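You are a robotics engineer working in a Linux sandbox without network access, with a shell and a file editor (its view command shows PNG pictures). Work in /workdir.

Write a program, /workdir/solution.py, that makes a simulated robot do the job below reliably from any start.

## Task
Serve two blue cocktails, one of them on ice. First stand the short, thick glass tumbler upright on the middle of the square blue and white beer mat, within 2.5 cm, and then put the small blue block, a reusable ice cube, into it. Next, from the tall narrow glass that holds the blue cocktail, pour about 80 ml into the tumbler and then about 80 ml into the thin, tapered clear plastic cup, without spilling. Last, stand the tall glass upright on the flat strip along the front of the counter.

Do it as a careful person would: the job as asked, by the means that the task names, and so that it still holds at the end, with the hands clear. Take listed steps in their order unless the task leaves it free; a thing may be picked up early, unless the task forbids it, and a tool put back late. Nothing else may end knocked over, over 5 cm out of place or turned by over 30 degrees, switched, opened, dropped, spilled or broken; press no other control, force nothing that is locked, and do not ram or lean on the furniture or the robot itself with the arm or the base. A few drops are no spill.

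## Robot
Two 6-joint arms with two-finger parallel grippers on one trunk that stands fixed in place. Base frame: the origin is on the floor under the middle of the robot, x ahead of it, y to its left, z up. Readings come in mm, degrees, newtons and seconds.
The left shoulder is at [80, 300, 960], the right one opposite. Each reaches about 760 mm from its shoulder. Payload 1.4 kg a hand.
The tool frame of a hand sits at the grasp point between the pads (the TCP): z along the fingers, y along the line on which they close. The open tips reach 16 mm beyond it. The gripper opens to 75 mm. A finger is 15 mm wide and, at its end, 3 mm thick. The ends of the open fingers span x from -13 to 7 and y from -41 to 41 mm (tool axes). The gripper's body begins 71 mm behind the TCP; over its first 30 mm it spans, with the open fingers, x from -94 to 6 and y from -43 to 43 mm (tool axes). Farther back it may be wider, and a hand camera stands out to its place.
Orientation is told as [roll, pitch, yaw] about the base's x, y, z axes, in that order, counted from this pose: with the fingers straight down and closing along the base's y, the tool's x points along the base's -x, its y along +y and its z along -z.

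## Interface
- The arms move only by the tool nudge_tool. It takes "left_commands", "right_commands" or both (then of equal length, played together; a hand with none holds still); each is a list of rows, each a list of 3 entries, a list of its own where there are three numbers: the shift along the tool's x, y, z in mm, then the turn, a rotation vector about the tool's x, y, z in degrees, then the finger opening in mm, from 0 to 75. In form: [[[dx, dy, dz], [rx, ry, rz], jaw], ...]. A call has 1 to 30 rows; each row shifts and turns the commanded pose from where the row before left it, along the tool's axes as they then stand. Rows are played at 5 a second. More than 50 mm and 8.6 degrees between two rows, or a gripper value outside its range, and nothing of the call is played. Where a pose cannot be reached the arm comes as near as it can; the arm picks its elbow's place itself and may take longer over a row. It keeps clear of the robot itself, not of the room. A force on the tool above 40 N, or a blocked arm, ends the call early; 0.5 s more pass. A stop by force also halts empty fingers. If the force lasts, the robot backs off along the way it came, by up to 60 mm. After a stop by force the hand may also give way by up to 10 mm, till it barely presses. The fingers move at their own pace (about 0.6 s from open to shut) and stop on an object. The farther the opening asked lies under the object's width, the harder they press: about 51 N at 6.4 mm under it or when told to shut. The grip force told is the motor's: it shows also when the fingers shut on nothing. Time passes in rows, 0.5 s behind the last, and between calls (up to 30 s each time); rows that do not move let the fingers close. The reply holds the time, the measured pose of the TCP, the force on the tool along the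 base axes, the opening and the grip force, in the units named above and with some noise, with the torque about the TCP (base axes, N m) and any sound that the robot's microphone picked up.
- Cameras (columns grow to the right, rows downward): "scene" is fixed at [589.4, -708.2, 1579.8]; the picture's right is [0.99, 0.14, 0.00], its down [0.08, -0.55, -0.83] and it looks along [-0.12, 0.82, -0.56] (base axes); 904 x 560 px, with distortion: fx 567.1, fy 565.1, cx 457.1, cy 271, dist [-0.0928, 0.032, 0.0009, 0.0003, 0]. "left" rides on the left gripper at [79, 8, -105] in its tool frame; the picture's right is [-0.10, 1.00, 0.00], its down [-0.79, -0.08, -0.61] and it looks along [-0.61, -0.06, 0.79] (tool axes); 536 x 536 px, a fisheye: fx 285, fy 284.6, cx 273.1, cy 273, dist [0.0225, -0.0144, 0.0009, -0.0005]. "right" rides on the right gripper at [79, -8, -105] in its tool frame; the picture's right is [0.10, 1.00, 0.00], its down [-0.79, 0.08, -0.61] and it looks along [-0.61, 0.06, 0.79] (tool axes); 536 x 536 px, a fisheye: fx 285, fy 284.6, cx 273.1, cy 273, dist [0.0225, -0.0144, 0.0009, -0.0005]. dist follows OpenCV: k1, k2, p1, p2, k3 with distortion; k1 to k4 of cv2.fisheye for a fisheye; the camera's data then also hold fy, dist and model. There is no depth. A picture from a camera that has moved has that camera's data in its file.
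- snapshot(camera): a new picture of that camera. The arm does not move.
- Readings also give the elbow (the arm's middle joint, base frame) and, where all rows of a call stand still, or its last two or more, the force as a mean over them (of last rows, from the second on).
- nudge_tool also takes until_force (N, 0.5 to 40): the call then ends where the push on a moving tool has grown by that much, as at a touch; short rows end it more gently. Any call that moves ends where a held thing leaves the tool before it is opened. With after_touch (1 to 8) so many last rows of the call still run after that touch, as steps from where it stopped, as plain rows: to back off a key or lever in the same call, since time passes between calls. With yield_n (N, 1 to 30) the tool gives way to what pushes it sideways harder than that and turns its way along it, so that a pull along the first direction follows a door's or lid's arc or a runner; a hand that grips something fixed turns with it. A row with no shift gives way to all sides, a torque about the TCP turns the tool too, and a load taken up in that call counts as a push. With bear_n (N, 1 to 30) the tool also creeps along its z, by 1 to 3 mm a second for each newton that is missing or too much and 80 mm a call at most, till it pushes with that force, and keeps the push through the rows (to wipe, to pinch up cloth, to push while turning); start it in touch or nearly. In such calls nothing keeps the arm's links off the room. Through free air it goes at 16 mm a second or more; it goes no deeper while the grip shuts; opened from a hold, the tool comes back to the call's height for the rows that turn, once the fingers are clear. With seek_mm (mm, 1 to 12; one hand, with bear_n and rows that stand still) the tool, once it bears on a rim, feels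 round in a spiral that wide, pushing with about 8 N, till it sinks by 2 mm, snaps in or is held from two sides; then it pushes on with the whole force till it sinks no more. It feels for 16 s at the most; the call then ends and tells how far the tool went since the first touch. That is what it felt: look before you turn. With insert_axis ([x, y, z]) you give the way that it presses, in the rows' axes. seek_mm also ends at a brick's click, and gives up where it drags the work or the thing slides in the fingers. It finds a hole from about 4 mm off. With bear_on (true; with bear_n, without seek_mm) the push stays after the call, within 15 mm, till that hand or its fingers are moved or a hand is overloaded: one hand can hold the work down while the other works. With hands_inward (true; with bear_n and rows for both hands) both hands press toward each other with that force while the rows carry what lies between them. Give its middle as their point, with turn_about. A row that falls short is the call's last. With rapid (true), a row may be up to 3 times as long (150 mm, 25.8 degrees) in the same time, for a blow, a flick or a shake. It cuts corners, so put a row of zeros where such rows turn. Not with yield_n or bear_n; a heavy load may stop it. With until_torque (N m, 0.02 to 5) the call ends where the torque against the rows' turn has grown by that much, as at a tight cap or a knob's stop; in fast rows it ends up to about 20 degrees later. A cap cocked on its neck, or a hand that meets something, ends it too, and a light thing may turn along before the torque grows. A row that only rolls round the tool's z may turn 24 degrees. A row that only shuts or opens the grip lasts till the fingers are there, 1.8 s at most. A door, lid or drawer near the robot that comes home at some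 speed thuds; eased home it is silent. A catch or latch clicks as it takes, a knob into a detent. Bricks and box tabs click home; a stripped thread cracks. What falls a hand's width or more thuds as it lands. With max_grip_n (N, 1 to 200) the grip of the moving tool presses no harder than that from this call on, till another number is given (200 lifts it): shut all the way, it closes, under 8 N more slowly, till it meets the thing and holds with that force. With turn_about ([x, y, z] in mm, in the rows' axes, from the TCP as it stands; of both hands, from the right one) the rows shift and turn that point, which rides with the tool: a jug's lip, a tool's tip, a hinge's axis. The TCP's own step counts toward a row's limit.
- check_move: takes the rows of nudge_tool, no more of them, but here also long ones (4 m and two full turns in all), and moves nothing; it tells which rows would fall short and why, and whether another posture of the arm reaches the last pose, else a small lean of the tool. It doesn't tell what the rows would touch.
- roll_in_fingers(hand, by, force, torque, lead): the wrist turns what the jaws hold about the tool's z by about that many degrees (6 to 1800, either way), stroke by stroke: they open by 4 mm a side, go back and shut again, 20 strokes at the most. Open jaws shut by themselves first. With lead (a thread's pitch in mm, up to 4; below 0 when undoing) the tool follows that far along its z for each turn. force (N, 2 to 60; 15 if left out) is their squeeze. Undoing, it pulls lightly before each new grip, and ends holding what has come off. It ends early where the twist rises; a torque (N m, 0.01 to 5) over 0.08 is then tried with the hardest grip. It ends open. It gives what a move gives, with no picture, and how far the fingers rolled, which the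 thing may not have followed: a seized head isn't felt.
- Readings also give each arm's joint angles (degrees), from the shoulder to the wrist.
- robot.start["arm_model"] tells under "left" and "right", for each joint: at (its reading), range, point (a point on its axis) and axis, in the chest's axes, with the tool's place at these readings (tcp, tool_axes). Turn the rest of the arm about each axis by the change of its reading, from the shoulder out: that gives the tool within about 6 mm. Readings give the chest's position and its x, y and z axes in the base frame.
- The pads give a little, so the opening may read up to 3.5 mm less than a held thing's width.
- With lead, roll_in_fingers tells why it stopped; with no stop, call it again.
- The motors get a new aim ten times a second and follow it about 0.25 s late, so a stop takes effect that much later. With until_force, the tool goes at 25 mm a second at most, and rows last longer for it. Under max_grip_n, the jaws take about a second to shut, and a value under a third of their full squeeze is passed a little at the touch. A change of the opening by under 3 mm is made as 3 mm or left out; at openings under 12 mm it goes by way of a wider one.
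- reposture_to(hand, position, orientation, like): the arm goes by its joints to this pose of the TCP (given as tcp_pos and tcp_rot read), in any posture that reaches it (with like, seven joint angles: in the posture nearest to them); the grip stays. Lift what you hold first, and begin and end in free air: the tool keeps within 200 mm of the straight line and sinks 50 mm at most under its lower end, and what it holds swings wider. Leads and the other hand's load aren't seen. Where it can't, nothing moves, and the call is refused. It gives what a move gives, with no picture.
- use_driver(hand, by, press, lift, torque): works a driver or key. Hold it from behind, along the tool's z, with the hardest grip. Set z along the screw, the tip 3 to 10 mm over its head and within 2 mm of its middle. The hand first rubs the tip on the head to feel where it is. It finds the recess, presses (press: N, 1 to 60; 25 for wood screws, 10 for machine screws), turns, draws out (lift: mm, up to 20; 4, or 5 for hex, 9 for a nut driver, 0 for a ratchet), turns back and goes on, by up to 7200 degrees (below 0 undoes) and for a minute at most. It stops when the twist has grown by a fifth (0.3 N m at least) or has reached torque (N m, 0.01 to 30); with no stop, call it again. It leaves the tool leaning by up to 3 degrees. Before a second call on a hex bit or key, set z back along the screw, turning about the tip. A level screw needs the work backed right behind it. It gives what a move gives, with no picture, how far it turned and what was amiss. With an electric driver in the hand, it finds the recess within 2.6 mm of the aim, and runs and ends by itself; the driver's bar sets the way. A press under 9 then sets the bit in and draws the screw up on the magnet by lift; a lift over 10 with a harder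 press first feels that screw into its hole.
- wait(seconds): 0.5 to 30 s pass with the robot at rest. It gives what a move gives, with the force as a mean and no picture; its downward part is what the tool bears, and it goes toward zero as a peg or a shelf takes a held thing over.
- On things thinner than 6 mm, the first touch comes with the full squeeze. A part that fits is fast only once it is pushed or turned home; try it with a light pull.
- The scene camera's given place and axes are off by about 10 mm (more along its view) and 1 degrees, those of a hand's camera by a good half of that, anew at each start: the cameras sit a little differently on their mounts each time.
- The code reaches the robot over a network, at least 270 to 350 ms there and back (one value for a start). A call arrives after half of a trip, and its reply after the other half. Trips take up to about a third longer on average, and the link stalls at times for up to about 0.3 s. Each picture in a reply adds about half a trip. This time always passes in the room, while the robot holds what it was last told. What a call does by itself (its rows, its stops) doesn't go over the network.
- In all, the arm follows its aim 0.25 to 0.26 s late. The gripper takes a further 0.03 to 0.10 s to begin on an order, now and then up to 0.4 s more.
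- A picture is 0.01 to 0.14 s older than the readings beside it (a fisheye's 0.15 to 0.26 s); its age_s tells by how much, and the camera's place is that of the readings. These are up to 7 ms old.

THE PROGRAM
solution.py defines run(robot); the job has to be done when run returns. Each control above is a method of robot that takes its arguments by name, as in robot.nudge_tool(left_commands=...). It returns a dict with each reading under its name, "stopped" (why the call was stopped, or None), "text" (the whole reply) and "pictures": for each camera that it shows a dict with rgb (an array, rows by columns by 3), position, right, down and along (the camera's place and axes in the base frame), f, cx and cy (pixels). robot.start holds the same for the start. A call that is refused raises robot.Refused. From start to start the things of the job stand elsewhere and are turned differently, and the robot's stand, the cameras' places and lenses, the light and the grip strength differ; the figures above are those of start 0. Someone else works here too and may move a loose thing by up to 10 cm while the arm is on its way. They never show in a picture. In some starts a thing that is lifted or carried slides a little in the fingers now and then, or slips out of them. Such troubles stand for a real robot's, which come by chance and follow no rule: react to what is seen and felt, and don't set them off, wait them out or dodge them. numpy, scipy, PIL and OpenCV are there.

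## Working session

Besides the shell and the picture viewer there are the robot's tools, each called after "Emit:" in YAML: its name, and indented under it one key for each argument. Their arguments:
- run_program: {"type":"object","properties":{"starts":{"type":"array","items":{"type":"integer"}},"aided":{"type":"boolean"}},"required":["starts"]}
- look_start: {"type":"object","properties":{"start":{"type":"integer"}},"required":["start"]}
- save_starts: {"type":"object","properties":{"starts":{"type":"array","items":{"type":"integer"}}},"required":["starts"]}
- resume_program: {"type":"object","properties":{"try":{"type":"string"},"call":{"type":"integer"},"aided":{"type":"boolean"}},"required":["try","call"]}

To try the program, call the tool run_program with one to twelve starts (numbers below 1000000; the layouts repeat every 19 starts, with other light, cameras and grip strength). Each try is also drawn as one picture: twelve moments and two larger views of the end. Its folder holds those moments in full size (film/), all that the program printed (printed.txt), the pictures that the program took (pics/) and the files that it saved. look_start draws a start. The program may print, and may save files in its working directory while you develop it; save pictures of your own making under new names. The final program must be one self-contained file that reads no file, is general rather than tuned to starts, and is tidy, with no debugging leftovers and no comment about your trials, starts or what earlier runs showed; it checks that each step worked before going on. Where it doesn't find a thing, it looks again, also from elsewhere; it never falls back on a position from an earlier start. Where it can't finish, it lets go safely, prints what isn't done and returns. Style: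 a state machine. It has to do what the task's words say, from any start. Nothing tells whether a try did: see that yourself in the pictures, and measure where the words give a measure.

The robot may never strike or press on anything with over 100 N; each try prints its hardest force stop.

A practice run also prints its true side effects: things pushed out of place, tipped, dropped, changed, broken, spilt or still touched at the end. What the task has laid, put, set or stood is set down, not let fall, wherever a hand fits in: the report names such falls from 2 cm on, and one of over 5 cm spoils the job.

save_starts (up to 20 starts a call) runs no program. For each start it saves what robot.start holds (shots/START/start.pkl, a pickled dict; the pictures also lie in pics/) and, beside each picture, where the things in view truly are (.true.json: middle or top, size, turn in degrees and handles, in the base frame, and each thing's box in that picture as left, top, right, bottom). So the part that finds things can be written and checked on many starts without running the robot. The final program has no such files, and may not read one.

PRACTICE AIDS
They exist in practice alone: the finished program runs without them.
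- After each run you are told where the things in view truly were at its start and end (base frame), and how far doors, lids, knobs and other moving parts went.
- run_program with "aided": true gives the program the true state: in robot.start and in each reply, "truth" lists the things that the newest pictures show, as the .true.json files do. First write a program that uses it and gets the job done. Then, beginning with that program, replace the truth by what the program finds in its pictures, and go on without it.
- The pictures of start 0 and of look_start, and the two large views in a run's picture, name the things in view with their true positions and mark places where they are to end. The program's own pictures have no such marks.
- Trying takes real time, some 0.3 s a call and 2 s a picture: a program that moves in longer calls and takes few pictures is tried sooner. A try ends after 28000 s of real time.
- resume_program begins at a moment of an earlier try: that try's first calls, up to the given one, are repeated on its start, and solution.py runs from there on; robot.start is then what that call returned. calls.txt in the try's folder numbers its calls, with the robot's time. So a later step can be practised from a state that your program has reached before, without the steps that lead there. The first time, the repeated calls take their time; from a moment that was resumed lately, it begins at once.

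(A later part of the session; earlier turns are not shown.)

```bash
cd /workdir && for r in runs/023_*; do echo $r; grep -E "seat glass|TIP" $r/notes.txt | grep -B1 -A1 TIP | cut -c1-120 | grep -v '^--'; done
```

```text
runs/023_start7011
#101 t208   seat glass 0.75 shift [ 0.6 -0.1  0.2] slid 4.2 lean [-0.2  2.4  0. ]
#104 t223   TIP had 71.16 plan -68.0 25.20880795653244
#105 t223   seat glass 0.84 shift [ 3.  -0.6  2.4] slid 7.1 lean [ 0.2  5.2 -0. ]
#114 t243   seat glass 0.76 shift [0.8 0.1 0.2] slid 7.9 lean [ 0.1  5.  -0. ]
#117 t257   TIP had 74.08 plan -68.0 25.206335917642022
#118 t257   seat glass 0.74 shift [0.4 0.2 2.6] slid 9.0 lean [-0.2  7.8  0. ]
#127 t280   seat glass 0.69 shift [ 7.9  0.5 -6. ] slid 16.5 lean [ 0.2  5.3 -0. ]
#130 t296   TIP had 79.76 plan 68.0 18.331517907573243
#131 t296   seat glass 0.77 shift [-0.3 -0.  -0.3] slid 16.3 lean [ 0.2  5.1 -0. ]
#167 t385   seat glass 0.63 shift [ 0.1  0.1 -0.5] slid 3.3 lean [-0.  -0.2  0. ]
#170 t399   TIP had 83.00 plan 68.0 8.340805707495212
#171 t399   seat glass 0.92 shift [-0.1 -0.1  0.3] slid 3.0 lean [ 0.  0. -0.]
runs/023_start7012
#93 t190   seat glass 0.77 shift [ 0.4 -0.   0.2] slid 3.6 lean [-0.2 -0.7  0. ]
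#96 t204   TIP had 71.22 plan -68.0 23.193449261874406
#97 t204   seat glass 0.95 shift [-0.5  0.1 -0.1] slid 3.6 lean [-0.3 -0.6  0. ]
#104 t220   seat glass 0.79 shift [ 0.7 -2.2  5.2] slid 2.4 lean [ 1.1  0.3 -0. ]
#107 t234   TIP had 74.47 plan -68.0 23.189223272555264
#108 t234   seat glass 0.96 shift [-0.7  2.3 -4.9] slid 3.3 lean [-0.8 -0.7  0. ]
#118 t259   seat glass 0.70 shift [ 0.   0.  -0.4] slid 3.8 lean [-0.7 -1.   0. ]
#121 t274   TIP had 81.81 plan 68.0 4.051228958862728
#122 t274   seat glass 0.95 shift [-0.1 -0.   0.3] slid 3.5 lean [-0.6 -0.8  0. ]
#129 t292   seat glass 0.65 shift [-0.   0.  -0.4] slid 3.8 lean [-0.5 -0.9  0. ]
#132 t306   TIP had 84.79 plan 68.0 4.083687338111592
#133 t306   seat glass 0.94 shift [-0.  -0.   0.2] slid 3.5 lean [-0.5 -0.7  0. ]
runs/023_start7014
#92 t172   seat glass 0.76 shift [ 0.4  0.1 -0.3] slid 1.8 lean [ 0.1  0.1 -0. ]
#95 t186   TIP had 71.85 plan -68.0 14.892660057923854
#96 t186   seat glass 0.93 shift [-0.3  0.  -0.1] slid 2.1 lean [ 0.2  0.1 -0. ]
#104 t204   seat glass 0.82 shift [ 0.4 -0.1 -0.1] slid 2.0 lean [ 0.2  0.  -0. ]
#107 t218   TIP had 74.51 plan -68.0 14.892772787061244
#108 t218   seat glass 0.92 shift [-0.4 -0.  -0.2] slid 2.4 lean [ 0.3  0.  -0. ]
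#116 t238   seat glass 0.70 shift [ 0.4 -0.1 -0.5] slid 2.4 lean [ 0.3 -0.1  0. ]
#119 t253   TIP had 80.36 plan -68.0 4.879022133819652
#120 t253   seat glass 0.94 shift [-0.4  0.   0.2] slid 2.5 lean [ 0.2  0.2 -0. ]
#127 t270   seat glass 0.69 shift [ 0.1 -0.1 -0.4] slid 2.8 lean [ 0.3 -0.1  0. ]
#130 t285   TIP had 83.92 plan 68.0 -5.122888501936651
#131 t285   seat glass 0.91 shift [-0.1  0.1  0.1] slid 2.8 lean [ 0.2 -0.   0. ]
runs/023_start7015
#94 t188   seat glass 0.79 shift [-0.4  0.9  2.3] slid 2.9 lean [-0.9  1.7  0. ]
#97 t203   TIP had 70.66 plan -68.0 11.83034185742547
#98 t203   seat glass 0.82 shift [-0.6 -0.1  0.1] slid 3.0 lean [-0.8  1.8  0. ]
#105 t218   seat glass 0.82 shift [0.5 0.2 4.4] slid 7.2 lean [-1.   4.2  0. ]
#108 t232   TIP had 73.73 plan -68.0 11.826698818482765
#109 t232   seat glass 0.87 shift [-0.8  0.  -0. ] slid 7.3 lean [-1.   4.3  0. ]
#116 t250   seat glass 0.68 shift [ 0.4  0.  -0.1] slid 7.1 lean [-1.   4.1  0. ]
#119 t265   TIP had 79.12 plan 68.0 4.0377793309261705
#120 t265   seat glass 0.86 shift [-0.4 -0.  -0. ] slid 7.2 lean [-1.1  4.1  0. ]
#129 t287   seat glass 0.60 shift [ 0.1  0.1 -0.3] slid 6.9 lean [-1.   3.9  0. ]
#132 t300   TIP had 81.49 plan 68.0 4.1444466351427
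#133 t300   seat glass 0.88 shift [-0.   0.1 -0.1] slid 7.2 lean [-1.1  3.9  0. ]
runs/023_start7017
#101 t202   seat glass 0.80 shift [ 0.5 -0.1 -0.2] slid 2.7 lean [-0.4 -0.7  0. ]
#104 t217   TIP had 71.26 plan -68.0 24.171960221243182
#105 t217   seat glass 0.91 shift [-0.5 -0.  -0.1] slid 2.8 lean [-0.4 -0.6  0. ]
#112 t232   seat glass 0.76 shift [ 0.5 -0.1 -0.1] slid 2.9 lean [-0.3 -0.6  0. ]
#115 t246   TIP had 73.38 plan -68.0 24.17461260173294
#116 t246   seat glass 0.91 shift [-0.5  0.  -0.1] slid 3.0 lean [-0.3 -0.6  0. ]
#123 t264   seat glass 0.73 shift [ 0.4 -0.2  0.1] slid 2.8 lean [-0.2 -0.6  0. ]
#126 t279   TIP had 79.16 plan 68.0 8.120868635730327
#127 t279   seat glass 0.87 shift [-0.4  0.1 -0.1] slid 2.9 lean [-0.2 -0.5  0. ]
#134 t295   seat glass 0.56 shift [ 0.3 -0.1 -0.5] slid 3.5 lean [-0.2 -0.9  0. ]
#137 t310   TIP had 82.04 plan 68.0 8.130458904924255
#138 t310   seat glass 0.92 shift [0.  0.1 0. ] slid 3.1 lean [-0.3 -0.4  0. ]
runs/023_start7019
#92 t184   seat glass 0.90 shift [0.6 0.1 0.3] slid 5.1 lean [-0.6 -0.6  0. ]
#95 t198   TIP had 71.58 plan -68.0 22.671516067211044
#96 t198   seat glass 0.92 shift [-0.6 -0.  -0.1] slid 5.4 lean [-0.6 -0.7  0. ]
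#102 t213   seat glass 0.91 shift [ 0.6 -0.1  0.2] slid 4.9 lean [-0.4 -0.6  0. ]
#105 t227   TIP had 74.44 plan -68.0 32.60704626657053
#106 t227   seat glass 0.95 shift [-0.5 -0.1 -0.1] slid 5.2 lean [-0.4 -0.7  0. ]
#113 t246   seat glass 0.74 shift [ 0.3  0.1 -0.3] slid 5.2 lean [-0.4 -0.9  0. ]
#116 t261   TIP had 80.99 plan 68.0 -1.638354872440303
#117 t261   seat glass 0.96 shift [-0.3 -0.1  0.2] slid 5.2 lean [-0.3 -0.7  0. ]
#124 t280   seat glass 0.73 shift [ 0.  -0.1 -0.6] slid 5.5 lean [-0.3 -0.9  0. ]
#127 t294   TIP had 83.42 plan 68.0 -1.6613899993800858
#128 t294   seat glass 0.95 shift [-0.1  0.   0.3] slid 5.3 lean [-0.3 -0.7  0. ]
runs/023_start7020
#94 t186   seat glass 0.78 shift [0.7 0.1 0.5] slid 3.4 lean [-0.2 -0.1  0. ]
#97 t200   TIP had 72.34 plan -68.0 25.919809192464644
#98 t200   seat glass 0.91 shift [-0.5 -0.   0. ] slid 3.3 lean [-0.2 -0.1  0. ]
#105 t217   seat glass 0.71 shift [0.6 0.1 0.4] slid 3.0 lean [-0.2  0.2  0. ]
#108 t231   TIP had 75.59 plan -68.0 25.93580262061969
#109 t231   seat glass 0.93 shift [-0.8  0.  -0.1] slid 2.9 lean [-0.2  0.4  0. ]
#117 t252   seat glass 0.70 shift [ 0.5  0.1 -0.1] slid 3.0 lean [-0.3  0.3  0. ]
#120 t267   TIP had 81.33 plan 68.0 4.059586102876492
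#121 t267   seat glass 0.89 shift [-0.4  0.1 -0. ] slid 3.0 lean [-0.3  0.4  0. ]
#129 t288   seat glass 0.62 shift [ 0.1 -0.1 -0.4] slid 3.4 lean [ 0.3  1.1 -0. ]
#132 t302   TIP had 84.57 plan 68.0 4.0665475252583665
#133 t302   seat glass 0.91 shift [0.1 0.1 0.3] slid 3.2 lean [ 0.2  1.5 -0. ]
runs/023_start7023
#91 t180   seat glass 0.87 shift [ 0.6 -0.   0.2] slid 1.5 lean [ 0.1 -0.1  0. ]
#94 t194   TIP had 70.31 plan -68.0 23.82507529743363
#95 t194   seat glass 0.96 shift [-0.6  0.  -0.1] slid 2.2 lean [ 0.1 -0.1  0. ]
#102 t209   seat glass 0.84 shift [ 0.6 -1.9  3.4] slid 4.0 lean [ 1.1  0.3 -0. ]
#105 t222   TIP had 73.37 plan -68.0 23.82371122117475
#106 t222   seat glass 0.97 shift [-0.5  1.7 -3.3] slid 2.2 lean [ 0.2 -0.5  0. ]
#116 t248   seat glass 0.82 shift [ 0.3  0.1 -0.2] slid 2.1 lean [ 0.3 -0.2  0. ]
#119 t263   TIP had 79.51 plan 68.0 3.730695072023533
#120 t263   seat glass 0.98 shift [-0.4 -0.1  0.2] slid 2.5 lean [ 0.3 -0.1  0. ]
#127 t280   seat glass 0.74 shift [ 0.1 -0.1 -0.4] slid 2.5 lean [ 0.4 -0.3  0. ]
#130 t294   TIP had 82.96 plan 68.0 3.7182647692622366
#131 t294   seat glass 0.97 shift [-0.2  0.2  0.1] slid 2.7 lean [ 0.3 -0.1  0. ]
runs/023_start7024
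#92 t192   seat glass 0.79 shift [0.8 0.  0. ] slid 2.9 lean [-0.4 -0.2  0. ]
#95 t206   TIP had 71.56 plan -68.0 34.81026740109987
#96 t206   seat glass 0.94 shift [-0.7  0.  -0.1] slid 3.1 lean [-0.4 -0.1  0. ]
#104 t224   seat glass 0.79 shift [ 0.8  0.2 -0. ] slid 3.1 lean [-0.5 -0.2  0. ]
#107 t238   TIP had 74.56 plan -68.0 34.776702785275724
#108 t238   seat glass 0.95 shift [-0.7 -0.1  0. ] slid 3.1 lean [-0.5 -0.1  0. ]
#116 t258   seat glass 0.67 shift [ 0.5  0.1 -0. ] slid 3.1 lean [-0.5 -0.1  0. ]
#119 t274   TIP had 80.51 plan 68.0 16.394817701765913
#120 t274   seat glass 0.95 shift [-0.4  0.1  0. ] slid 3.1 lean [-0.5 -0.   0. ]
#127 t292   seat glass 0.59 shift [ 0.1 -0.  -0.5] slid 3.6 lean [-0.4 -0.5  0. ]
#130 t306   TIP had 84.00 plan 68.0 16.42056883331177
#131 t306   seat glass 0.95 shift [-0.2  0.  -0.1] slid 3.3 lean [-0.4 -0.1  0. ]
runs/023_start7026
#208 t387   seat glass 0.76 shift [0.9 0.  0.1] slid 3.9 lean [ 0.1  1.2 -0. ]
#211 t401   TIP had 72.38 plan -68.0 27.84357300833152
#212 t401   seat glass 0.80 shift [-1.  -0.1 -0. ] slid 3.2 lean [ 0.2  1.2 -0. ]
#220 t420   seat glass 0.77 shift [ 1. -0.  0.] slid 4.0 lean [ 0.1  1.  -0. ]
#223 t433   TIP had 74.77 plan -68.0 27.850065891104897
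#224 t433   seat glass 0.81 shift [-0.9 -0.   0. ] slid 3.3 lean [ 0.2  1.1 -0. ]
#231 t452   seat glass 0.70 shift [ 0.6 -0.1  0.3] slid 3.7 lean [ 0.1  1.1 -0. ]
#234 t466   TIP had 80.88 plan -68.0 -0.5552044502311484
#235 t466   seat glass 0.83 shift [-0.5  0.2 -0.3] slid 3.5 lean [ 0.1  0.9 -0. ]
#242 t483   seat glass 0.60 shift [ 0.2 -0.3  0.2] slid 3.7 lean [ 0.1  0.9 -0. ]
#245 t498   TIP had 85.19 plan -68.0 -0.5641628268992087
#246 t498   seat glass 0.83 shift [-0.   0.1  0.1] slid 3.6 lean [-0.1  0.8  0. ]
runs/023_start7027
#101 t213   seat glass 0.73 shift [ 0.4 -0.  -0.1] slid 3.6 lean [-0.5 -0.3  0. ]
#104 t227   TIP had 71.55 plan -68.0 21.354437550958647
#105 t227   seat glass 0.89 shift [-0.3 -0.1  0.1] slid 3.7 lean [-0.4 -0.1  0. ]
#113 t245   seat glass 0.75 shift [ 2.4 -2.6  7.1] slid 4.6 lean [ 1.3  3.  -0. ]
#116 t260   TIP had 74.53 plan -68.0 21.35420460384066
#117 t260   seat glass 0.87 shift [-0.7  1.8 -5.8] slid 1.8 lean [ 0.1  1.7 -0. ]
#127 t285   seat glass 0.68 shift [ 0.2 -0.1  0.1] slid 1.3 lean [ 0.1  1.8 -0. ]
#130 t300   TIP had 82.28 plan -68.0 6.90258567252847
#131 t300   seat glass 0.80 shift [2.1 0.3 0.1] slid 2.6 lean [-0.   1.9  0. ]
#140 t324   seat glass 0.51 shift [ 0.2 -0.1 -0.4] slid 6.3 lean [-0.3  6.4  0. ]
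#143 t340   TIP had 86.07 plan -68.0 6.920783285068403
#144 t340   seat glass 0.67 shift [ 2.4  0.1 -0.4] slid 8.4 lean [-0.3  6.1  0. ]
runs/023_start7028
#89 t170   seat glass 0.74 shift [0.4 0.2 0.1] slid 4.3 lean [ 0.2 -0.1  0. ]
#92 t184   TIP had 70.33 plan -68.0 9.722300723733317
#93 t184   seat glass 0.89 shift [-0.4 -0.  -0.1] slid 4.6 lean [ 0.2 -0.2  0. ]
#100 t200   seat glass 0.77 shift [ 0.5  0.  -0. ] slid 4.4 lean [ 0.2 -0.3  0. ]
#103 t213   TIP had 73.47 plan -68.0 9.734488574453692
#104 t213   seat glass 0.86 shift [-0.5 -0.1 -0. ] slid 4.6 lean [ 0.2 -0.3  0. ]
#111 t232   seat glass 0.73 shift [ 0.5 -0.  -0. ] slid 4.3 lean [ 0.3 -0.4  0. ]
#114 t246   TIP had 79.49 plan 68.0 -5.983597676962241
#115 t246   seat glass 0.88 shift [-0.5  0.   0.2] slid 4.3 lean [ 0.2 -0.2  0. ]
#123 t265   seat glass 0.65 shift [ 0.2 -0.  -0.2] slid 4.3 lean [ 0.3 -0.3  0. ]
#126 t279   TIP had 82.41 plan 68.0 -5.947055955427255
#127 t279   seat glass 0.89 shift [-0.2 -0.1  0.2] slid 4.3 lean [ 0.3 -0.1  0. ]
```

View /tmp/a.png

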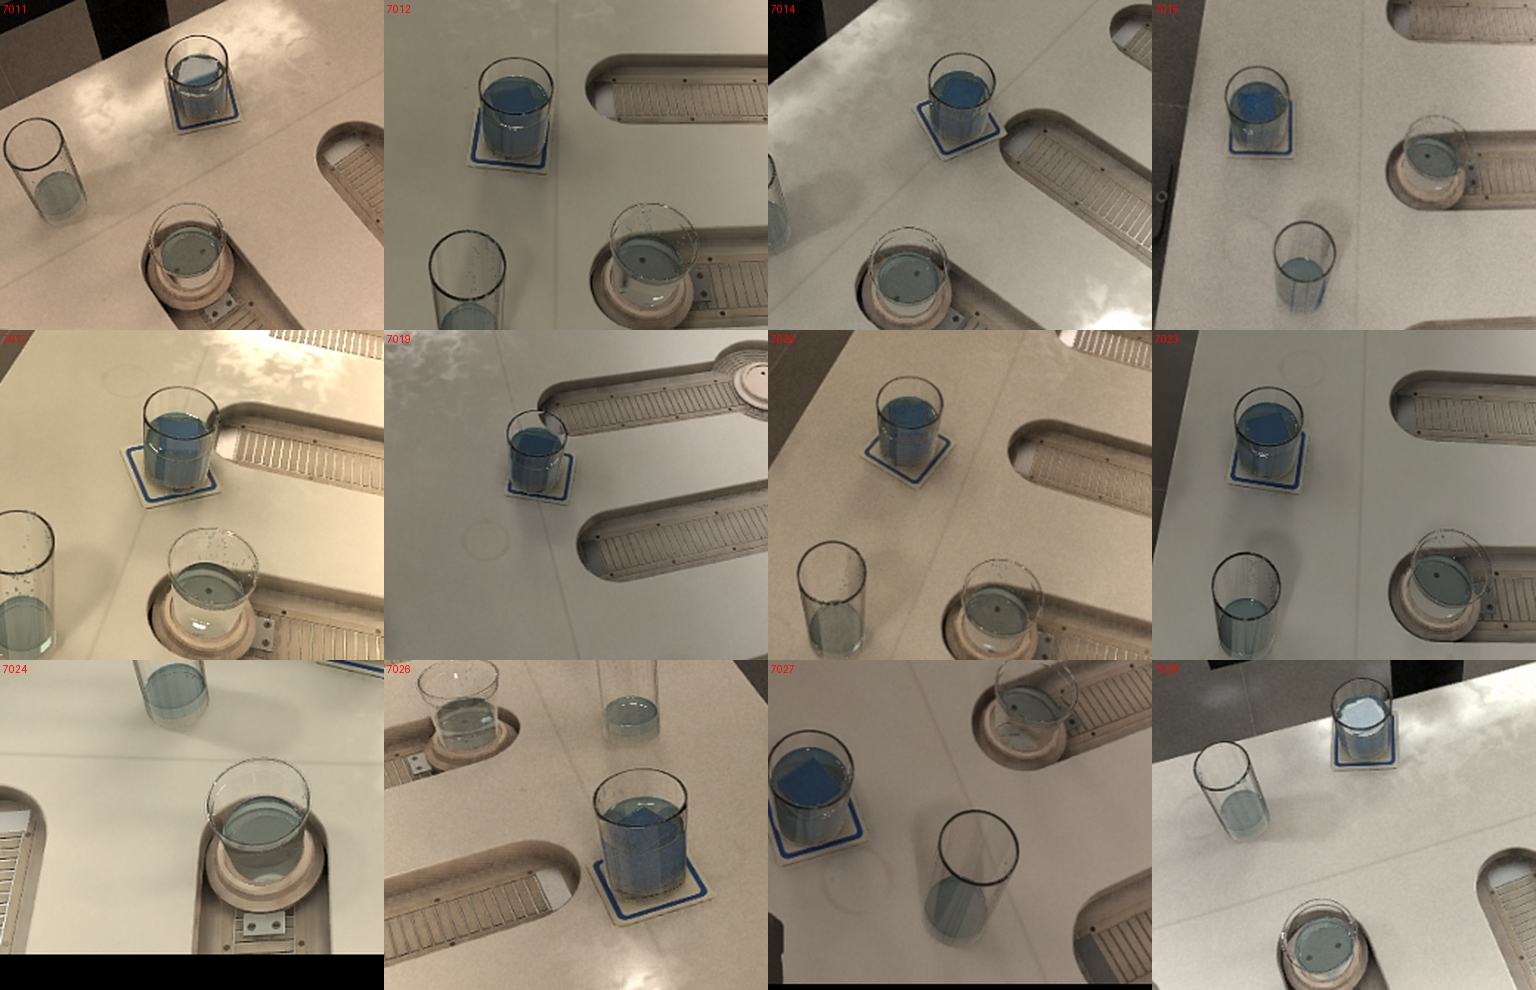

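```bash
cd /workdir && sed -n 140,290p src/j_crew.py && cat dev/devlog.py dev/e6.py && cat dev/replay2.py | head -80
```

```text
        """Looks towards a place, and again from elsewhere while a thing shows faintly. Returns whether it is found."""
        for higher in (0, 50, 50):
            options = [(*self.planner.vantage(hand, name, guess, raised(hand.aim, higher)), hand)
                       for hand in ([self.hand] if self.hand.load else self.hands)]
            pose, cost, hand = min(options, key=lambda option: option[1] + (option[2] is not self.hand))
            if cost == np.inf:
                break
            self.use(hand)
            self.go(pose)
            view, found = self.observe()
            if name in found:
                return True
            self.world.forget(name)
            sightings = self.sightings(view, name, WORK_AREA)
            if self.accept(view, name, sightings, self.CLEAR):
                return True
            if not sightings or sightings[0].score < self.FAINT:
                break
            guess = np.r_[sightings[0].place[:2], guess[2], sightings[0].place[3]]
        return False

    # -- taking and setting down

    def check_hold(self):
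        if self.hand.lost_load():
            raise Setback(f"the {self.hand.load.name} slipped out")

    def find_seat(self, view, least=0.53):
        """Notes how the load sits in the fingers, from a view of the hand's camera. Returns whether it showed."""
        hand = self.hand
        load, score = SEATS[hand.load.name](hand.masked(hand.in_tool_axes(view), hand.width(), None), hand.load)
        if score > least:
            hand.load, hand.centre = load, load.centre()
        return score > least

    def choose_grasp(self, hands, name, onward):
        grasp = self.planner.grasp(hands, name, onward)
        if not grasp:
            raise Setback(f"the {name} can't be taken")
        return grasp

    def last_look(self, name):
        """Where a thing just before the open fingers stands, or None if it isn't about where the map has it."""
        hand, place = self.hand, self.world.places[name]
        if name == "glass":
            view, (position, axes) = hand.in_tool_axes(hand.look()), hand.pose()
            load = Load(name, (place[:3] - position) @ axes, axes.T, GLASS_PITCH)
            load, score = CloseUp(view).locate(load, np.array([4, 6, 6, 2, 2.0]))
            seen = position + axes @ (load.foot + GLASS_GRIP * load.axes[:, 2])
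            return np.r_[seen[:2], place[2:]] if score > 0.52 else None
        view, found = self.observe()
        if name not in found and fit(view, SHAPES[name], self.world.places[name]).score < 0.4:
            return None
        return self.world.places[name]

    def approach(self, name, onward):
        """Brings a hand to where it is ready to take a thing, and makes sure of the thing. Returns the grasp."""
        def ready():
            grasp = self.choose_grasp(self.hands, name, onward)
            self.use(grasp.hand)
            grasp.hand.grip(OPENINGS[name])
            return grasp.ready

        for _ in range(3):
            self.close_in(name, ready)
            grasp, planned = self.choose_grasp([self.hand], name, onward), self.world.top(name)
            self.go(grasp.ready)
            self.hand.settle()
            place = self.last_look(name)
            if place is not None and flat_distance(place, planned) < 12:
                self.world.places[name] = place
                return grasp._replace(pose=(grasp.pose[0] + self.world.top(name) - planned, grasp.pose[1]))
        raise Setback(f"the {name} doesn't show before the fingers")

    def pick(self, name, onward):
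        """Takes a thing and lifts it, with a grasp from which the job can go on (see Planner.grasp)."""
        grasp, world = self.approach(name, onward), self.world
        hand, (narrowest, widest) = grasp.hand, self.HELD_WIDTHS[name]
        try:
            hand.move([grasp.pose], speed=60.0)
            hand.settle(tries=2)
            position, axes = hand.pose()
            width = hand.grip(0.0)
            if not narrowest < width < widest:
                raise Setback(f"the fingers missed the {name}")
        except Setback:
            hand.grip(OPENINGS[name])
            hand.move([grasp.ready], speed=60.0)
            raise
        foot = (world.places[name][:3] - position) @ axes
        foot[1] = grasp.load.foot[1]
        hand.load = grasp.load._replace(foot=foot, width=width, seat=foot)
        hand.centre = hand.load.centre()
        self.origin = world.places.pop(name)[:3]
        world.loosen(hand, 0.2)
        hand.move([raised(grasp.pose, LIFT)], speed=30.0, weight=self.weights[name])
        self.check_hold()
        shows = self.find_seat(hand.look())
        if hand.holds_badly() or (name == "glass" and not shows):
            pose = self.origin - axes @ hand.load.foot, axes
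            self.let_go(self.feel_down(pose) if name == "glass" else pose)
            raise Setback(f"the {name} slid in the fingers")
        hand.settle(4.0, 2.0, tries=2)

    def stand_at(self, spots, least=0.0):
        """Stands the load on the handiest of some spots, if that is comfortable enough."""
        hand = self.hand
        pose, comfort = self.planner.placing(hand, hand.load, spots)
        if comfort < least:
            raise Setback(f"there is no place for the {hand.load.name}")
        spot = pose[0] + pose[1] @ hand.load.foot
        self.go(raised(pose, LIFT))
        self.find_seat(hand.look())
        axes = hand.load.upright(bearing(pose[1][:, 1]) - 90)
        pose = spot - axes @ hand.load.foot, axes
        for height, tries in ((LIFT, 2), (6, 1)):
            hand.move([raised(pose, height)], speed=40.0)
            hand.settle(3.0, 1.5, tries)
        self.let_go(pose)

    def carry(self, name, spots):
        """Moves a thing to the handiest of some spots."""
        self.pick(name, lambda hand, load: self.planner.placing(hand, load, spots)[1])
        self.stand_at(spots)

    def feel_down(self, pose):
        """Lowers a load that may hang lower than it seems towards a pose. Returns the pose at which it stands."""
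        hand = self.hand
        while hand.aim[0][2] > pose[0][2]:
            before = hand.pose()[0][2]
            hand.move([raised(hand.aim, -12)], speed=40.0)
            self.check_hold()
            height = hand.pose()[0][2]
            if height > max(before - 4, hand.aim[0][2] + 18):
                return at_height(pose[0], height), pose[1]
        return pose

    def let_go(self, pose):
        """Lowers the load onto the counter, on which it stands at this pose of the tool, opens and draws back."""
        hand, name = self.hand, self.hand.load.name
        hand.move([raised(pose, -6)], speed=15.0, weight=0.0, trim=np.zeros(6))
        self.check_hold()
        position, axes = hand.pose()
        hand.grip(OPENINGS[name])
        self.world.put(name, np.r_[position + axes @ hand.load.foot, bearing(axes @ hand.load.axes[:, 0])], 6.0)
        self.unload()
        hand.move([(position, axes), (position + retreat(name, axes), axes)], speed=60.0)

    def unload(self):
        self.hand.load = None
        self.world.loosen(self.hand, 0.2)


import pickle, time as _time, traceback
LOG = []
np.set_printoptions(precision=1, suppress=True, linewidth=200)
NM = {'tumbler': 'tumbler', 'glass': 'tall glass', 'cup': 'plastic cup', 'mat': 'beer mat', 'cube': 'small block'}
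JOB = []
class Rec:
    def __init__(s, robot):
        s.r = robot; s.start = robot.start; s.Refused = robot.Refused; s.tag = ''; s.truth = {}; s.n = 0; s.t = 0; s.stack = []
        s.add('start', {}, robot.start)
    def add(s, name, kw, r):
        d = {k: (v if k != 'pictures' else {c: {a: b for a, b in pc.items() if a != 'rgb'} for c, pc in v.items()}) for k, v in r.items()}
        d['call'] = name; d['kw'] = kw; d['tag'] = '/'.join(s.stack); d['n'] = s.n; s.t = r.get('time', s.t)
        if JOB:
            d['hands'] = {h.name: dict(command=h.command, aim=h.aim, weight=h.weight, centre=h.centre, offsets=h.offsets.copy(), mount=h.mount, stated=h.stated_mount, trim=h.trim,
                                       load=h.load and tuple(h.load), opening=h.opening) for h in JOB[0].crew.hands}
            d['places'] = {k: v.copy() for k, v in JOB[0].world.places.items()}; d['scene'] = JOB[0].crew.scene.offsets.copy(); d['volume'] = JOB[0].volume
        for t in r.get('truth', []):
            o = s.truth.get(t['name'])
            if o and JOB and t['name'] in NM.values() and flat_distance(o['centre'], t['centre']) > 8 and not any(h.load and NM[h.load.name] == t['name'] for h in JOB[0].crew.hands):
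                say('  TRUTH moved', t['name'], np.array(o['centre']), '->', np.array(t['centre']))
            s.truth[t['name']] = t
        LOG.append(d)
    def __getattr__(s, name):
        def f(**kw):
            s.n += 1; r = getattr(s.r, name)(**kw); s.add(name, kw, r)
            if r.get('stopped'): say('STOPPED', r['stopped'])
            for k in r:
                if 'sound' in k or 'hear' in k: say(k, r[k])
            return r
        return f
def say(*a):
    print('#%d t%.0f' % (REC.n, REC.t), *a, file=NOTES, flush=True)
def wrap(cls, name, after=None, loud=False):
    f = getattr(cls, name)
    def g(self, *a, **k):
        REC.stack.append(name)
        if loud: say('==' if cls is Job else '--', name, *[x for x in a if isinstance(x, (str, float))])
        try:
            r = f(self, *a, **k)
        except Setback as e:
            if not getattr(e, 'told', 0): say('SETBACK', e); e.told = 1
            raise
        finally:
            REC.stack.pop()
        if after: after(self, r, *a, **k)
        return r
    setattr(cls, name, g)
def tru(name):
    t = REC.truth.get(NM[name])
    return np.array([t['centre'][0], t['centre'][1], t['foot_top_z'][0]]) if t else np.zeros(3)
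def a_absorb(w, r, view, name, s):
    if not r: return say('  REJECTED', name, s.place, s.tilt, s.score)
    say('  saw', getattr(view.eye, 'name', 'scene'), name, 'score %.2f' % s.score, 'z %.1f' % (s.place[2] - COUNTER - SHAPES[name].foot), 'tilt', s.tilt, 'd %.0f' % np.linalg.norm(view.position - s.place[:3]), 'map-true', (w.places[name][:3] - tru(name))[:2])
def a_spot(c, r, view, name, S, least):
    if not r: say('  miss', getattr(view.eye, 'name', 'scene'), name, 'least', least, [('%.2f' % s.score, s.place[:2].round()) for s in S[:1]])
def a_settle(h, r, *a, **k):
    say('  settled', h.name, 'at', h.aim[0].round(), 'err', *h.error(), 'trim', h.trim)
def a_pick(c, r, name, onward):
    say('  holds', name, c.hand.name, 'pitch', c.hand.load.pitch, 'az %.0f' % (bearing(c.hand.aim[1][:, 1]) - 90), 'width', c.hand.load.width, c.hand.width(), 'foot', c.hand.load.foot, 'offsets', c.hand.offsets)
def instrument(robot):
    global REC, NOTES
    NOTES = open('notes.txt', 'w'); REC = Rec(robot)
    for n in 'prepare survey take_tumbler place_tumbler take_cube lower_cube check_ice take_glass aim_pour gauge_glass tip_glass stand_glass finish recover give_up'.split(): wrap(Job, n, loud=True)
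    wrap(Map, 'absorb', a_absorb); wrap(Crew, 'accept', a_spot); wrap(Hand, 'settle', a_settle); wrap(Crew, 'pick', a_pick, True)
    for n in 'search inspect stand_at let_go'.split(): wrap(Crew, n, loud=True)
    wrap(Hand, 'calibrate', lambda h, r: say('  mount', h.name, r, h.mount[0] - h.stated_mount[0]))
    wrap(Hand, 'grip', lambda h, r, o: say('  grip', o, '->', r, 'err', *h.error()))
    for cls, n, f in EXTRA: wrap(cls, n, f)
    job = Job(REC); JOB.append(job)
    return job
EXTRA = [
    (Job, 'gauge_glass', lambda j, r, *a: say('  GAUGE', 'V %.1f' % j.volume, j.served, 'lag %.2f' % j.lag)),
    (CloseUp, 'volume', lambda c, r, *a: say('  level', r, 'bounds', a[2], 'expected', a[3])),
    (CloseUp, 'locate', lambda c, r, *a: say('  located %.2f' % r[1], 'shift', r[0].foot - a[0].foot, 'grip %.1f' % (-r[0].foot @ r[0].axes[:, 2]), 'lean', r[0].lean())),
    (Job, 'tip_glass', lambda j, r, *a: say('  TIP had %.2f' % j.tipped, 'plan', j.pour.direction - j.pour.azimuth, j.pour.azimuth)),
    (Job, 'room_for_fingers', lambda j, r, *a: say('  depth', r)),
    (Job, 'check_ice', lambda j, r, *a: say('  iced', j.iced)),
    (Crew, 'last_look', lambda c, r, n: say('  last look', n, r if r is None else (r - c.world.places[n])[:2])),
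]
def _seat(f):
    def g(view, load):
        l, s = f(view, load); say('  seat', load.name, '%.2f' % s, 'shift', l.foot - load.foot, 'slid %.1f' % np.linalg.norm(l.foot - l.seat), 'lean', l.lean()); return l, s
    return g
for _k in list(SEATS): SEATS[_k] = _seat(SEATS[_k])
def finish_log():
    pickle.dump(LOG, open('log.pkl', 'wb'))
    if JOB: say('END', JOB[0].served, JOB[0].volume)


def run(robot):
    job = instrument(robot); Job.SETBACKS = 4; Job.STEPS = 55
    try:
        job.run()
    except Exception:
        traceback.print_exc(); say(traceback.format_exc())
    finally:
        finish_log()
"""replay2.py RUNS: volumes after each pour, from the right hand's pictures of clean runs"""
import sys,glob,json,os,pickle,numpy as np
sys.dont_write_bytecode=True
from PIL import Image
import importlib.util
sp=importlib.util.spec_from_file_location('s','/workdir/solution.py'); m=importlib.util.module_from_spec(sp); sp.loader.exec_module(m)
def pic(f):
    j=json.load(open(f[:-4]+'.json')); j['rgb']=np.array(Image.open(f).convert('RGB')); return j
along=np.array([[0.10,1.0,0.0],[-0.79,0.08,-0.61],[-0.61,0.06,0.79]]).T; u,_,vt=np.linalg.svd(along); A0=u@vt; p0=np.array([79,-8,-105.])
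for run in sys.argv[1:]:
    calls=[l.split() for l in open(run+'/calls.txt')]
    snaps=[i for i,c in enumerate(calls) if c[-1]=='snapshot']
    allf=[f for f in sorted(glob.glob(run+'/pics/*.png')) if not os.path.basename(f).startswith('000')]
    assert len(allf)==len(snaps),(len(allf),len(snaps))
    v=m.View(pic(allf[1])); v.position,v.axes=p0,A0
    sh,tw,sc=m.find_mount(v,75.); p1,A1=p0+sh,A0@tw
    ax=m.attitude(0,75.); fresh=load=m.Load('glass',(-88*m.UP)@ax,ax.T,75.); out=[]; V=None
    def read(k,bounds):
        global load
        v=m.View(pic(allf[k])); tool=v.axes@A0.T; v.position,v.axes=p1,A1
        l,s=max((m.seat_of_glass(v,x) for x in (load,fresh)),key=lambda r:r[1])
        if s<.6 or 'right' not in allf[k]: return None
        load=l; return m.CloseUp(v).volume(l,m.UP@tool,bounds,None)[0],l.lean()[1],-l.foot@l.axes[:,2]
    for i,c in enumerate(calls):
        if c[-1]=='wait' and float(c[1])-float(calls[i-1][1])>2:
            k=int(np.searchsorted(snaps,i)); a=read(k-1,(120,260) if V is None else (V-12,V+12))
            if not a: continue
            b=read(k,(max(a[0]-75,20),a[0]+4))
            if not b: continue
            V=b[0]; out.append('%.0f-%.0f=%.0f%s'%(a[0],b[0],a[0]-b[0],'' if abs(a[1]-b[1])<1 and abs(a[2]-b[2])<1.5 else ' (piv %.1f sl %.0f)'%(b[1]-a[1],b[2]-a[2])))
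    print(run[-4:],' | '.join(out),flush=True)
```

```bash
cd /workdir && cat src/f_hand.py && ls runs/023_start7012 runs/023_start7012/pics | head -70
```

```text
# ---------------------------------------------------------------- hands

SHUT = 0.8   # fingers that read less than this hold nothing


def blend(poses, marks, at):
    """Poses in between a list of poses that are reached at the given marks."""
    positions, axes = (np.array(part) for part in zip(*poses))
    leg = np.clip(np.searchsorted(marks, at) - 1, 0, len(poses) - 2)
    share = ((at - marks[leg]) / (marks[leg + 1] - marks[leg]))[:, None]
    turns = Rotation.from_matrix(np.swapaxes(axes[:-1], 1, 2) @ axes[1:]).as_rotvec()
    return (positions[leg] + share * (positions[leg + 1] - positions[leg]),
            axes[leg] @ Rotation.from_rotvec(share * turns[leg]).as_matrix())


def timing(poses, speed, rate):
    """When each of a list of poses is reached, at `speed` mm and `rate` degrees a unit of time."""
    legs = [max(np.linalg.norm(b[0] - a[0]) / speed, np.linalg.norm(turn_vector(a[1].T @ b[1])) / rate, 1e-6)
            for a, b in zip(poses, poses[1:])]
    return np.r_[0, np.cumsum(legs)]


def raised(pose, by):
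    return pose[0] + by * UP, pose[1]


class Load(NamedTuple):
    """A thing in the fingers."""
    name: str
    foot: np.ndarray         # the middle of its foot, in tool axes
    axes: np.ndarray         # its own axes, in tool axes
    pitch: float             # the tool's pitch at which it is about upright
    width: float = 0.0       # the opening as read when it was taken
    seat: np.ndarray = None  # its foot when it was taken

    def hull(self):
        return posed(SHAPES[self.name].hull(), self.foot, self.axes)

    def centre(self):
        return self.foot + 0.36 * SHAPES[self.name].height * self.axes[:, 2]

    def slid(self):
        return float(np.linalg.norm(self.foot - self.seat))

    def lean(self):
        """The turn that would right it while the tool is at its pitch and points along x."""
        return np.degrees(np.cross(attitude(0, self.pitch) @ self.axes[:, 2], UP))

    def upright(self, azimuth):
        """The tool's axes at which it is upright, with the fingers towards `azimuth`."""
        return attitude(azimuth, 0) @ FINGERS_DOWN @ turn(self.lean()) @ attitude(0, self.pitch)

    def tilt(self, axes):
        """How far it is from upright while the tool has these axes."""
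        return float(np.degrees(np.arccos(np.clip(axes[2] @ self.axes[:, 2], -1, 1))))


class Hand:
    """One arm with its gripper and camera. Poses are true ones; the arm's flaws are made up for in here.

    Its offsets are the true joint angles less the read ones, followed by a shift of the whole arm.
    """

    ROW = 0.2   # seconds
    HOP = np.outer([0.25, 0.5, 0.75, 1, 0.75, 0.48, 0.25, 0.09, 0], [0, -1.6, -1.6, -1.6, 0, 0])
    doubt = np.diag([1.0, 1.0, 1.2, 3.0, 3.0, 2.5, 5.0, 5.0, 4.0]) ** 2
    noise = np.array([1.5, 1.5, 0.6])

    def __init__(self, robot, name, side):
        self.robot, self.name, self.side, self.reading = robot, name, side, robot.start
        self.arm = Arm(robot.start["arm_model"][name], np.array(robot.start["chest position"]), side)
        self.offsets = np.zeros(9)
        self.trim = np.zeros(6)   # joint angles that are added to the command against friction
        self.load, self.weight, self.centre = None, 0.0, np.zeros(3)
        self.opening = 75.0
        self.aim = self.command = position, axes = self.read_pose()
        self.blank = view = View(robot.start["pictures"][name])
        self.stated_mount = self.mount = (view.position - position) @ axes, axes.T @ view.axes

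    # -- where it is

    def read_pose(self):
        rotation = Rotation.from_euler("xyz", self.reading[self.name + "_tcp_rot"], degrees=True)
        return np.array(self.reading[self.name + "_tcp_pos"], float), rotation.as_matrix() @ FINGERS_DOWN

    def true_pose(self, read, offsets):
        position, axes = self.arm.pose(self.arm.posture(*read)[0] + offsets[:6])
        return position + offsets[6:], axes

    def pose(self):
        return self.true_pose(self.read_pose(), self.offsets)

    def angles(self, positions, axes):
        """The joint angles that are read at true poses."""
        return self.arm.posture(positions - self.offsets[6:], axes)[0] - self.offsets[:6]

    def correct(self, offsets):
        self.aim = self.true_pose(self.arm.pose(self.angles(*self.aim)), offsets)
        self.offsets = offsets

    def width(self):
        return self.reading[self.name + "_grip_width"]

    def lost_load(self):
        return bool(self.load) and self.width() < SHUT

    def holds_badly(self):
        """Whether the load has slid far in the fingers or is about to slip off them."""
        return self.load.slid() > 18 or abs(self.width() - self.load.width) > min(0.3 * self.load.width, 4)

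    def error(self):
        """Shift and turn from where the tool is to where it should be."""
        position, axes = self.pose()
        return self.aim[0] - position, turn_vector(self.aim[1] @ axes.T)

    # -- what it can do

    def ease(self, positions, axes, load):
        angles = self.angles(positions, axes)
        if load:
            angles = angles - self.arm.give(positions, axes, SHAPES[load.name].weight, load.centre())
        return self.arm.ease(angles)

    def body(self, positions, axes, opening):
        """Middles and radii of balls that stand for the gripper and the forearm, at many poses."""
        points = np.concatenate([both_fingers(FINGER, opening), PALM])
        joints = self.arm.posture(positions, axes)[1]
        elbow, bend = joints[..., 2:3, :], joints[..., 3:4, :]
        forearm = elbow + np.linspace(0, 1, 5)[:, None] * (bend - elbow)
        middles = np.concatenate([posed(np.concatenate([points, BALLS[:, :3]]), positions, axes), forearm], -2)
        return middles, np.r_[np.zeros(len(points)), BALLS[:, 3], np.full(5, 45.0)]

    # -- moving

    def commands(self, positions, axes, weights, trims):
        angles = self.angles(positions, axes) + trims - self.arm.give(positions, axes, weights, self.centre)
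        return self.arm.pose(self.arm.within_range(angles))

    def play(self, positions, axes):
        poses = [self.command, *zip(positions, axes)]
        rows = [[((b[0] - a[0]) @ a[1]).tolist(), turn_vector(a[1].T @ b[1]).tolist(), float(self.opening)]
                for a, b in zip(poses, poses[1:])]
        self.reading = self.robot.nudge_tool(**{self.name + "_commands": rows})
        self.command = poses[-1]
        trouble = self.reading["stopped"] or next((key for key in self.reading if "out of reach" in key), None)
        if trouble:
            self.stay()
            raise Setback(f"the {self.name} hand was stopped: {trouble}")

    def stay(self):
        """Commands the pose where the tool is outright, as a stop leaves the arm with a command of its own."""
        self.aim, self.trim = self.pose(), np.zeros(6)
        self.command = position, axes = self.commands(*self.aim, self.weight, self.trim)
        orientation = Rotation.from_matrix(axes @ FINGERS_DOWN).as_euler("xyz", degrees=True)
        self.reading = self.robot.reposture_to(hand=self.name, position=position.tolist(),
                                               orientation=orientation.tolist(),
                                               like=list(self.reading[self.name + "_joint angles"]))

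    def move(self, poses, speed=150.0, rate=30.0, weight=None, trim=None):
        """Goes smoothly through poses while the borne weight and the trim change to the given ones.

        With a heavy load, each call ends in a small hop: coming from above, friction takes from the arm's sag
        instead of adding to it, and the arm isn't taken for blocked.
        """
        poses = [self.aim, *poses]
        marks = timing(poses, speed * self.ROW, rate * self.ROW)
        weights = np.array([self.weight, self.weight if weight is None else weight])
        trims = np.array([self.trim, self.trim if trim is None else trim])
        length = max(marks[-1] + np.abs(trims[1] - trims[0]).max() / 2 + abs(weights[1] - weights[0]), 1.0)
        calls = int(np.ceil(length / 22))
        count = int(np.ceil(length / calls)) + 3
        paces = np.minimum(np.minimum(np.arange(count), np.arange(count)[::-1]) + 1, 4.0)
        for call in range(calls):
            shares = (call + np.cumsum(np.r_[paces, np.zeros(5)]) / paces.sum()) / calls
            positions, axes = blend(poses, marks, shares * marks[-1])
            weight, trim = np.interp(shares, [0, 1], weights), trims[0] + shares[:, None] * (trims[1] - trims[0])
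            hop = weight[-1] > 3 and self.load and self.load.tilt(axes[-1]) < 30
            if hop:
                trim[-len(self.HOP):] += self.HOP
            rows = slice(None if hop else count)
            self.play(*self.commands(positions[rows], axes[rows], weight[rows], trim[rows]))
            self.aim, self.weight, self.trim = (positions[-1], axes[-1]), weight[-1], trim[-1]

    def settle(self, shift=2.0, angle=1.5, tries=3):
        """Trims the command till the tool is at its aim."""
        for _ in range(tries):
            off, turned = self.error()
            if np.linalg.norm(off) < shift and np.linalg.norm(turned) < angle:
                break
            lag = self.angles(*self.aim) - self.angles(*self.pose())
            self.move([self.aim], trim=np.clip(self.trim + lag, -6, 6))

    def grip(self, opening):
        self.opening = opening
        self.play([self.command[0]], [self.command[1]])
        return self.width()

    # -- looking

    def camera(self, view, offsets):
        position, axes = self.true_pose(view.read_pose, offsets)
        return position + axes @ self.mount[0], axes @ self.mount[1]

    def pixels(self, points):
        """Where points given in tool axes show in the hand's pictures."""
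        return self.blank.lens((points - self.mount[0]) @ self.mount[1])

    def masked(self, view, opening, load):
        """A copy of a view of this hand's camera in which the gripper and a load are left out."""
        view = copy.copy(view)
        view.usable = self.blank.usable.copy()
        parts = np.split(both_fingers(FINGER, opening), 2) + [PALM] + ([load.hull()] if load else [])
        for part in parts:
            view.hide(self.pixels(part))
        return view

    def look(self):
        """A new view from the hand's camera."""
        view = View(self.robot.snapshot(camera=self.name)["pictures"][self.name])
        axes = view.axes @ self.stated_mount[1].T
        view.eye, view.read_pose = self, (view.position - axes @ self.stated_mount[0], axes)
        view.position, view.axes = self.camera(view, self.offsets)
        return self.masked(view, self.width(), self.load)

    def in_tool_axes(self, view):
        """A copy of a view of this hand's camera that is posed in tool axes and has nothing left out."""
        view = copy.copy(view)
        (view.position, view.axes), view.usable = self.mount, self.blank.usable.copy()
        return view

    def calibrate(self):
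        """Finds how the camera sits on its mount. Returns whether the fingers showed well enough."""
        self.mount = self.stated_mount
        shift, twist, score = find_mount(self.in_tool_axes(self.look()), self.width())
        if score > 0.5:
            self.mount = self.mount[0] + shift, self.mount[1] @ twist
        return score > 0.5
runs/023_start7012:
calls.txt
film
film.png
log.pkl
notes.txt
pics
printed.txt
solution.py

runs/023_start7012/pics:
000_left.json
000_left.png
000_right.json
000_right.png
000_scene.json
000_scene.png
002_left.json
002_left.png
005_right.json
005_right.png
006_scene.json
006_scene.png
008_right.json
008_right.png
012_left.json
012_left.png
015_left.json
015_left.png
017_left.json
017_left.png
021_right.json
021_right.png
022_scene.json
022_scene.png
027_left.json
027_left.png
031_left.json
031_left.png
037_left.json
037_left.png
041_left.json
041_left.png
044_left.json
044_left.png
054_left.json
054_left.png
055_scene.json
055_scene.png
060_right.json
060_right.png
064_right.json
064_right.png
072_right.json
072_right.png
075_right.json
075_right.png
086_right.json
086_right.png
087_scene.json
087_scene.png
090_right.json
090_right.png
094_right.json
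094_right.png
101_right.json
101_right.png
105_right.json
105_right.png
108_right.json
```

```bash
cd /workdir && cat > dev/brink.py <<'EOF'
"""brink pictures of dev runs with the seat before and after"""
import sys,glob,json,os,pickle,numpy as np,cv2
sys.dont_write_bytecode=True
from PIL import Image
import importlib.util
src=''.join(open(f).read() for f in sorted(glob.glob('/workdir/src/*.py')))
open('/tmp/cur.py','w').write(src)
sp=importlib.util.spec_from_file_location('s','/tmp/cur.py'); m=importlib.util.module_from_spec(sp); sp.loader.exec_module(m)
def pic(f):
    j=json.load(open(f[:-4]+'.json')); j['rgb']=np.array(Image.open(f).convert('RGB')); return j
def cases(runs):
    for run in runs:
        L=pickle.load(open(run+'/log.pkl','rb'))
        allf=[f for f in sorted(glob.glob(run+'/pics/*.png')) if not os.path.basename(f).startswith('000')]
        snaps=[i for i,d in enumerate(L) if d['call']=='snapshot']
        assert len(allf)==len(snaps)
        for k,i in enumerate(snaps):
            d=L[i]
            if 'tip_glass' in d['tag']:
                h=d['hands']['right']; v=m.View(pic(allf[k])); v.position,v.axes=h['mount']
                nxt=L[snaps[k+1]+1]['hands']['right']['load']
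                yield dict(run=run[-4:],n=d['n'],view=v,before=m.Load(*h['load']),used=m.Load(*L[i+1]['hands']['right']['load']),after=nxt and m.Load(*nxt),aim=h['aim'],V=d['volume'])
def draw(img,v,load,col):
    eye=((v.position-load.foot)@load.axes)[None]
    for c in m.glass_curves(eye)[0]:
        px=v.project(m.posed(c,load.foot,load.axes))
        for p in px: cv2.circle(img,tuple(np.rint(p*16).astype(int)),10,col,-1,cv2.LINE_AA,4)
if __name__=='__main__':
    out=[]
    for c in cases(sorted(glob.glob('/workdir/runs/023_*'))):
        if np.linalg.norm(c['used'].foot-c['before'].foot)>2:
            img=np.ascontiguousarray(np.clip(c['view'].rgb,0,255).astype(np.uint8)); raw=img.copy()
            draw(img,c['view'],c['before'],(255,0,0)); draw(img,c['view'],c['used'],(0,255,0))
            cv2.putText(img,'%s #%d'%(c['run'],c['n']),(5,20),0,0.6,(255,255,0),1)
            out.append(np.vstack([raw,img]))
    print(len(out))
    Image.fromarray(np.hstack(out[:3])).save('/tmp/a.png'); Image.fromarray(np.hstack(out[3:])).save('/tmp/b.png')
EOF
python3 dev/brink.py
```

```text
6
```

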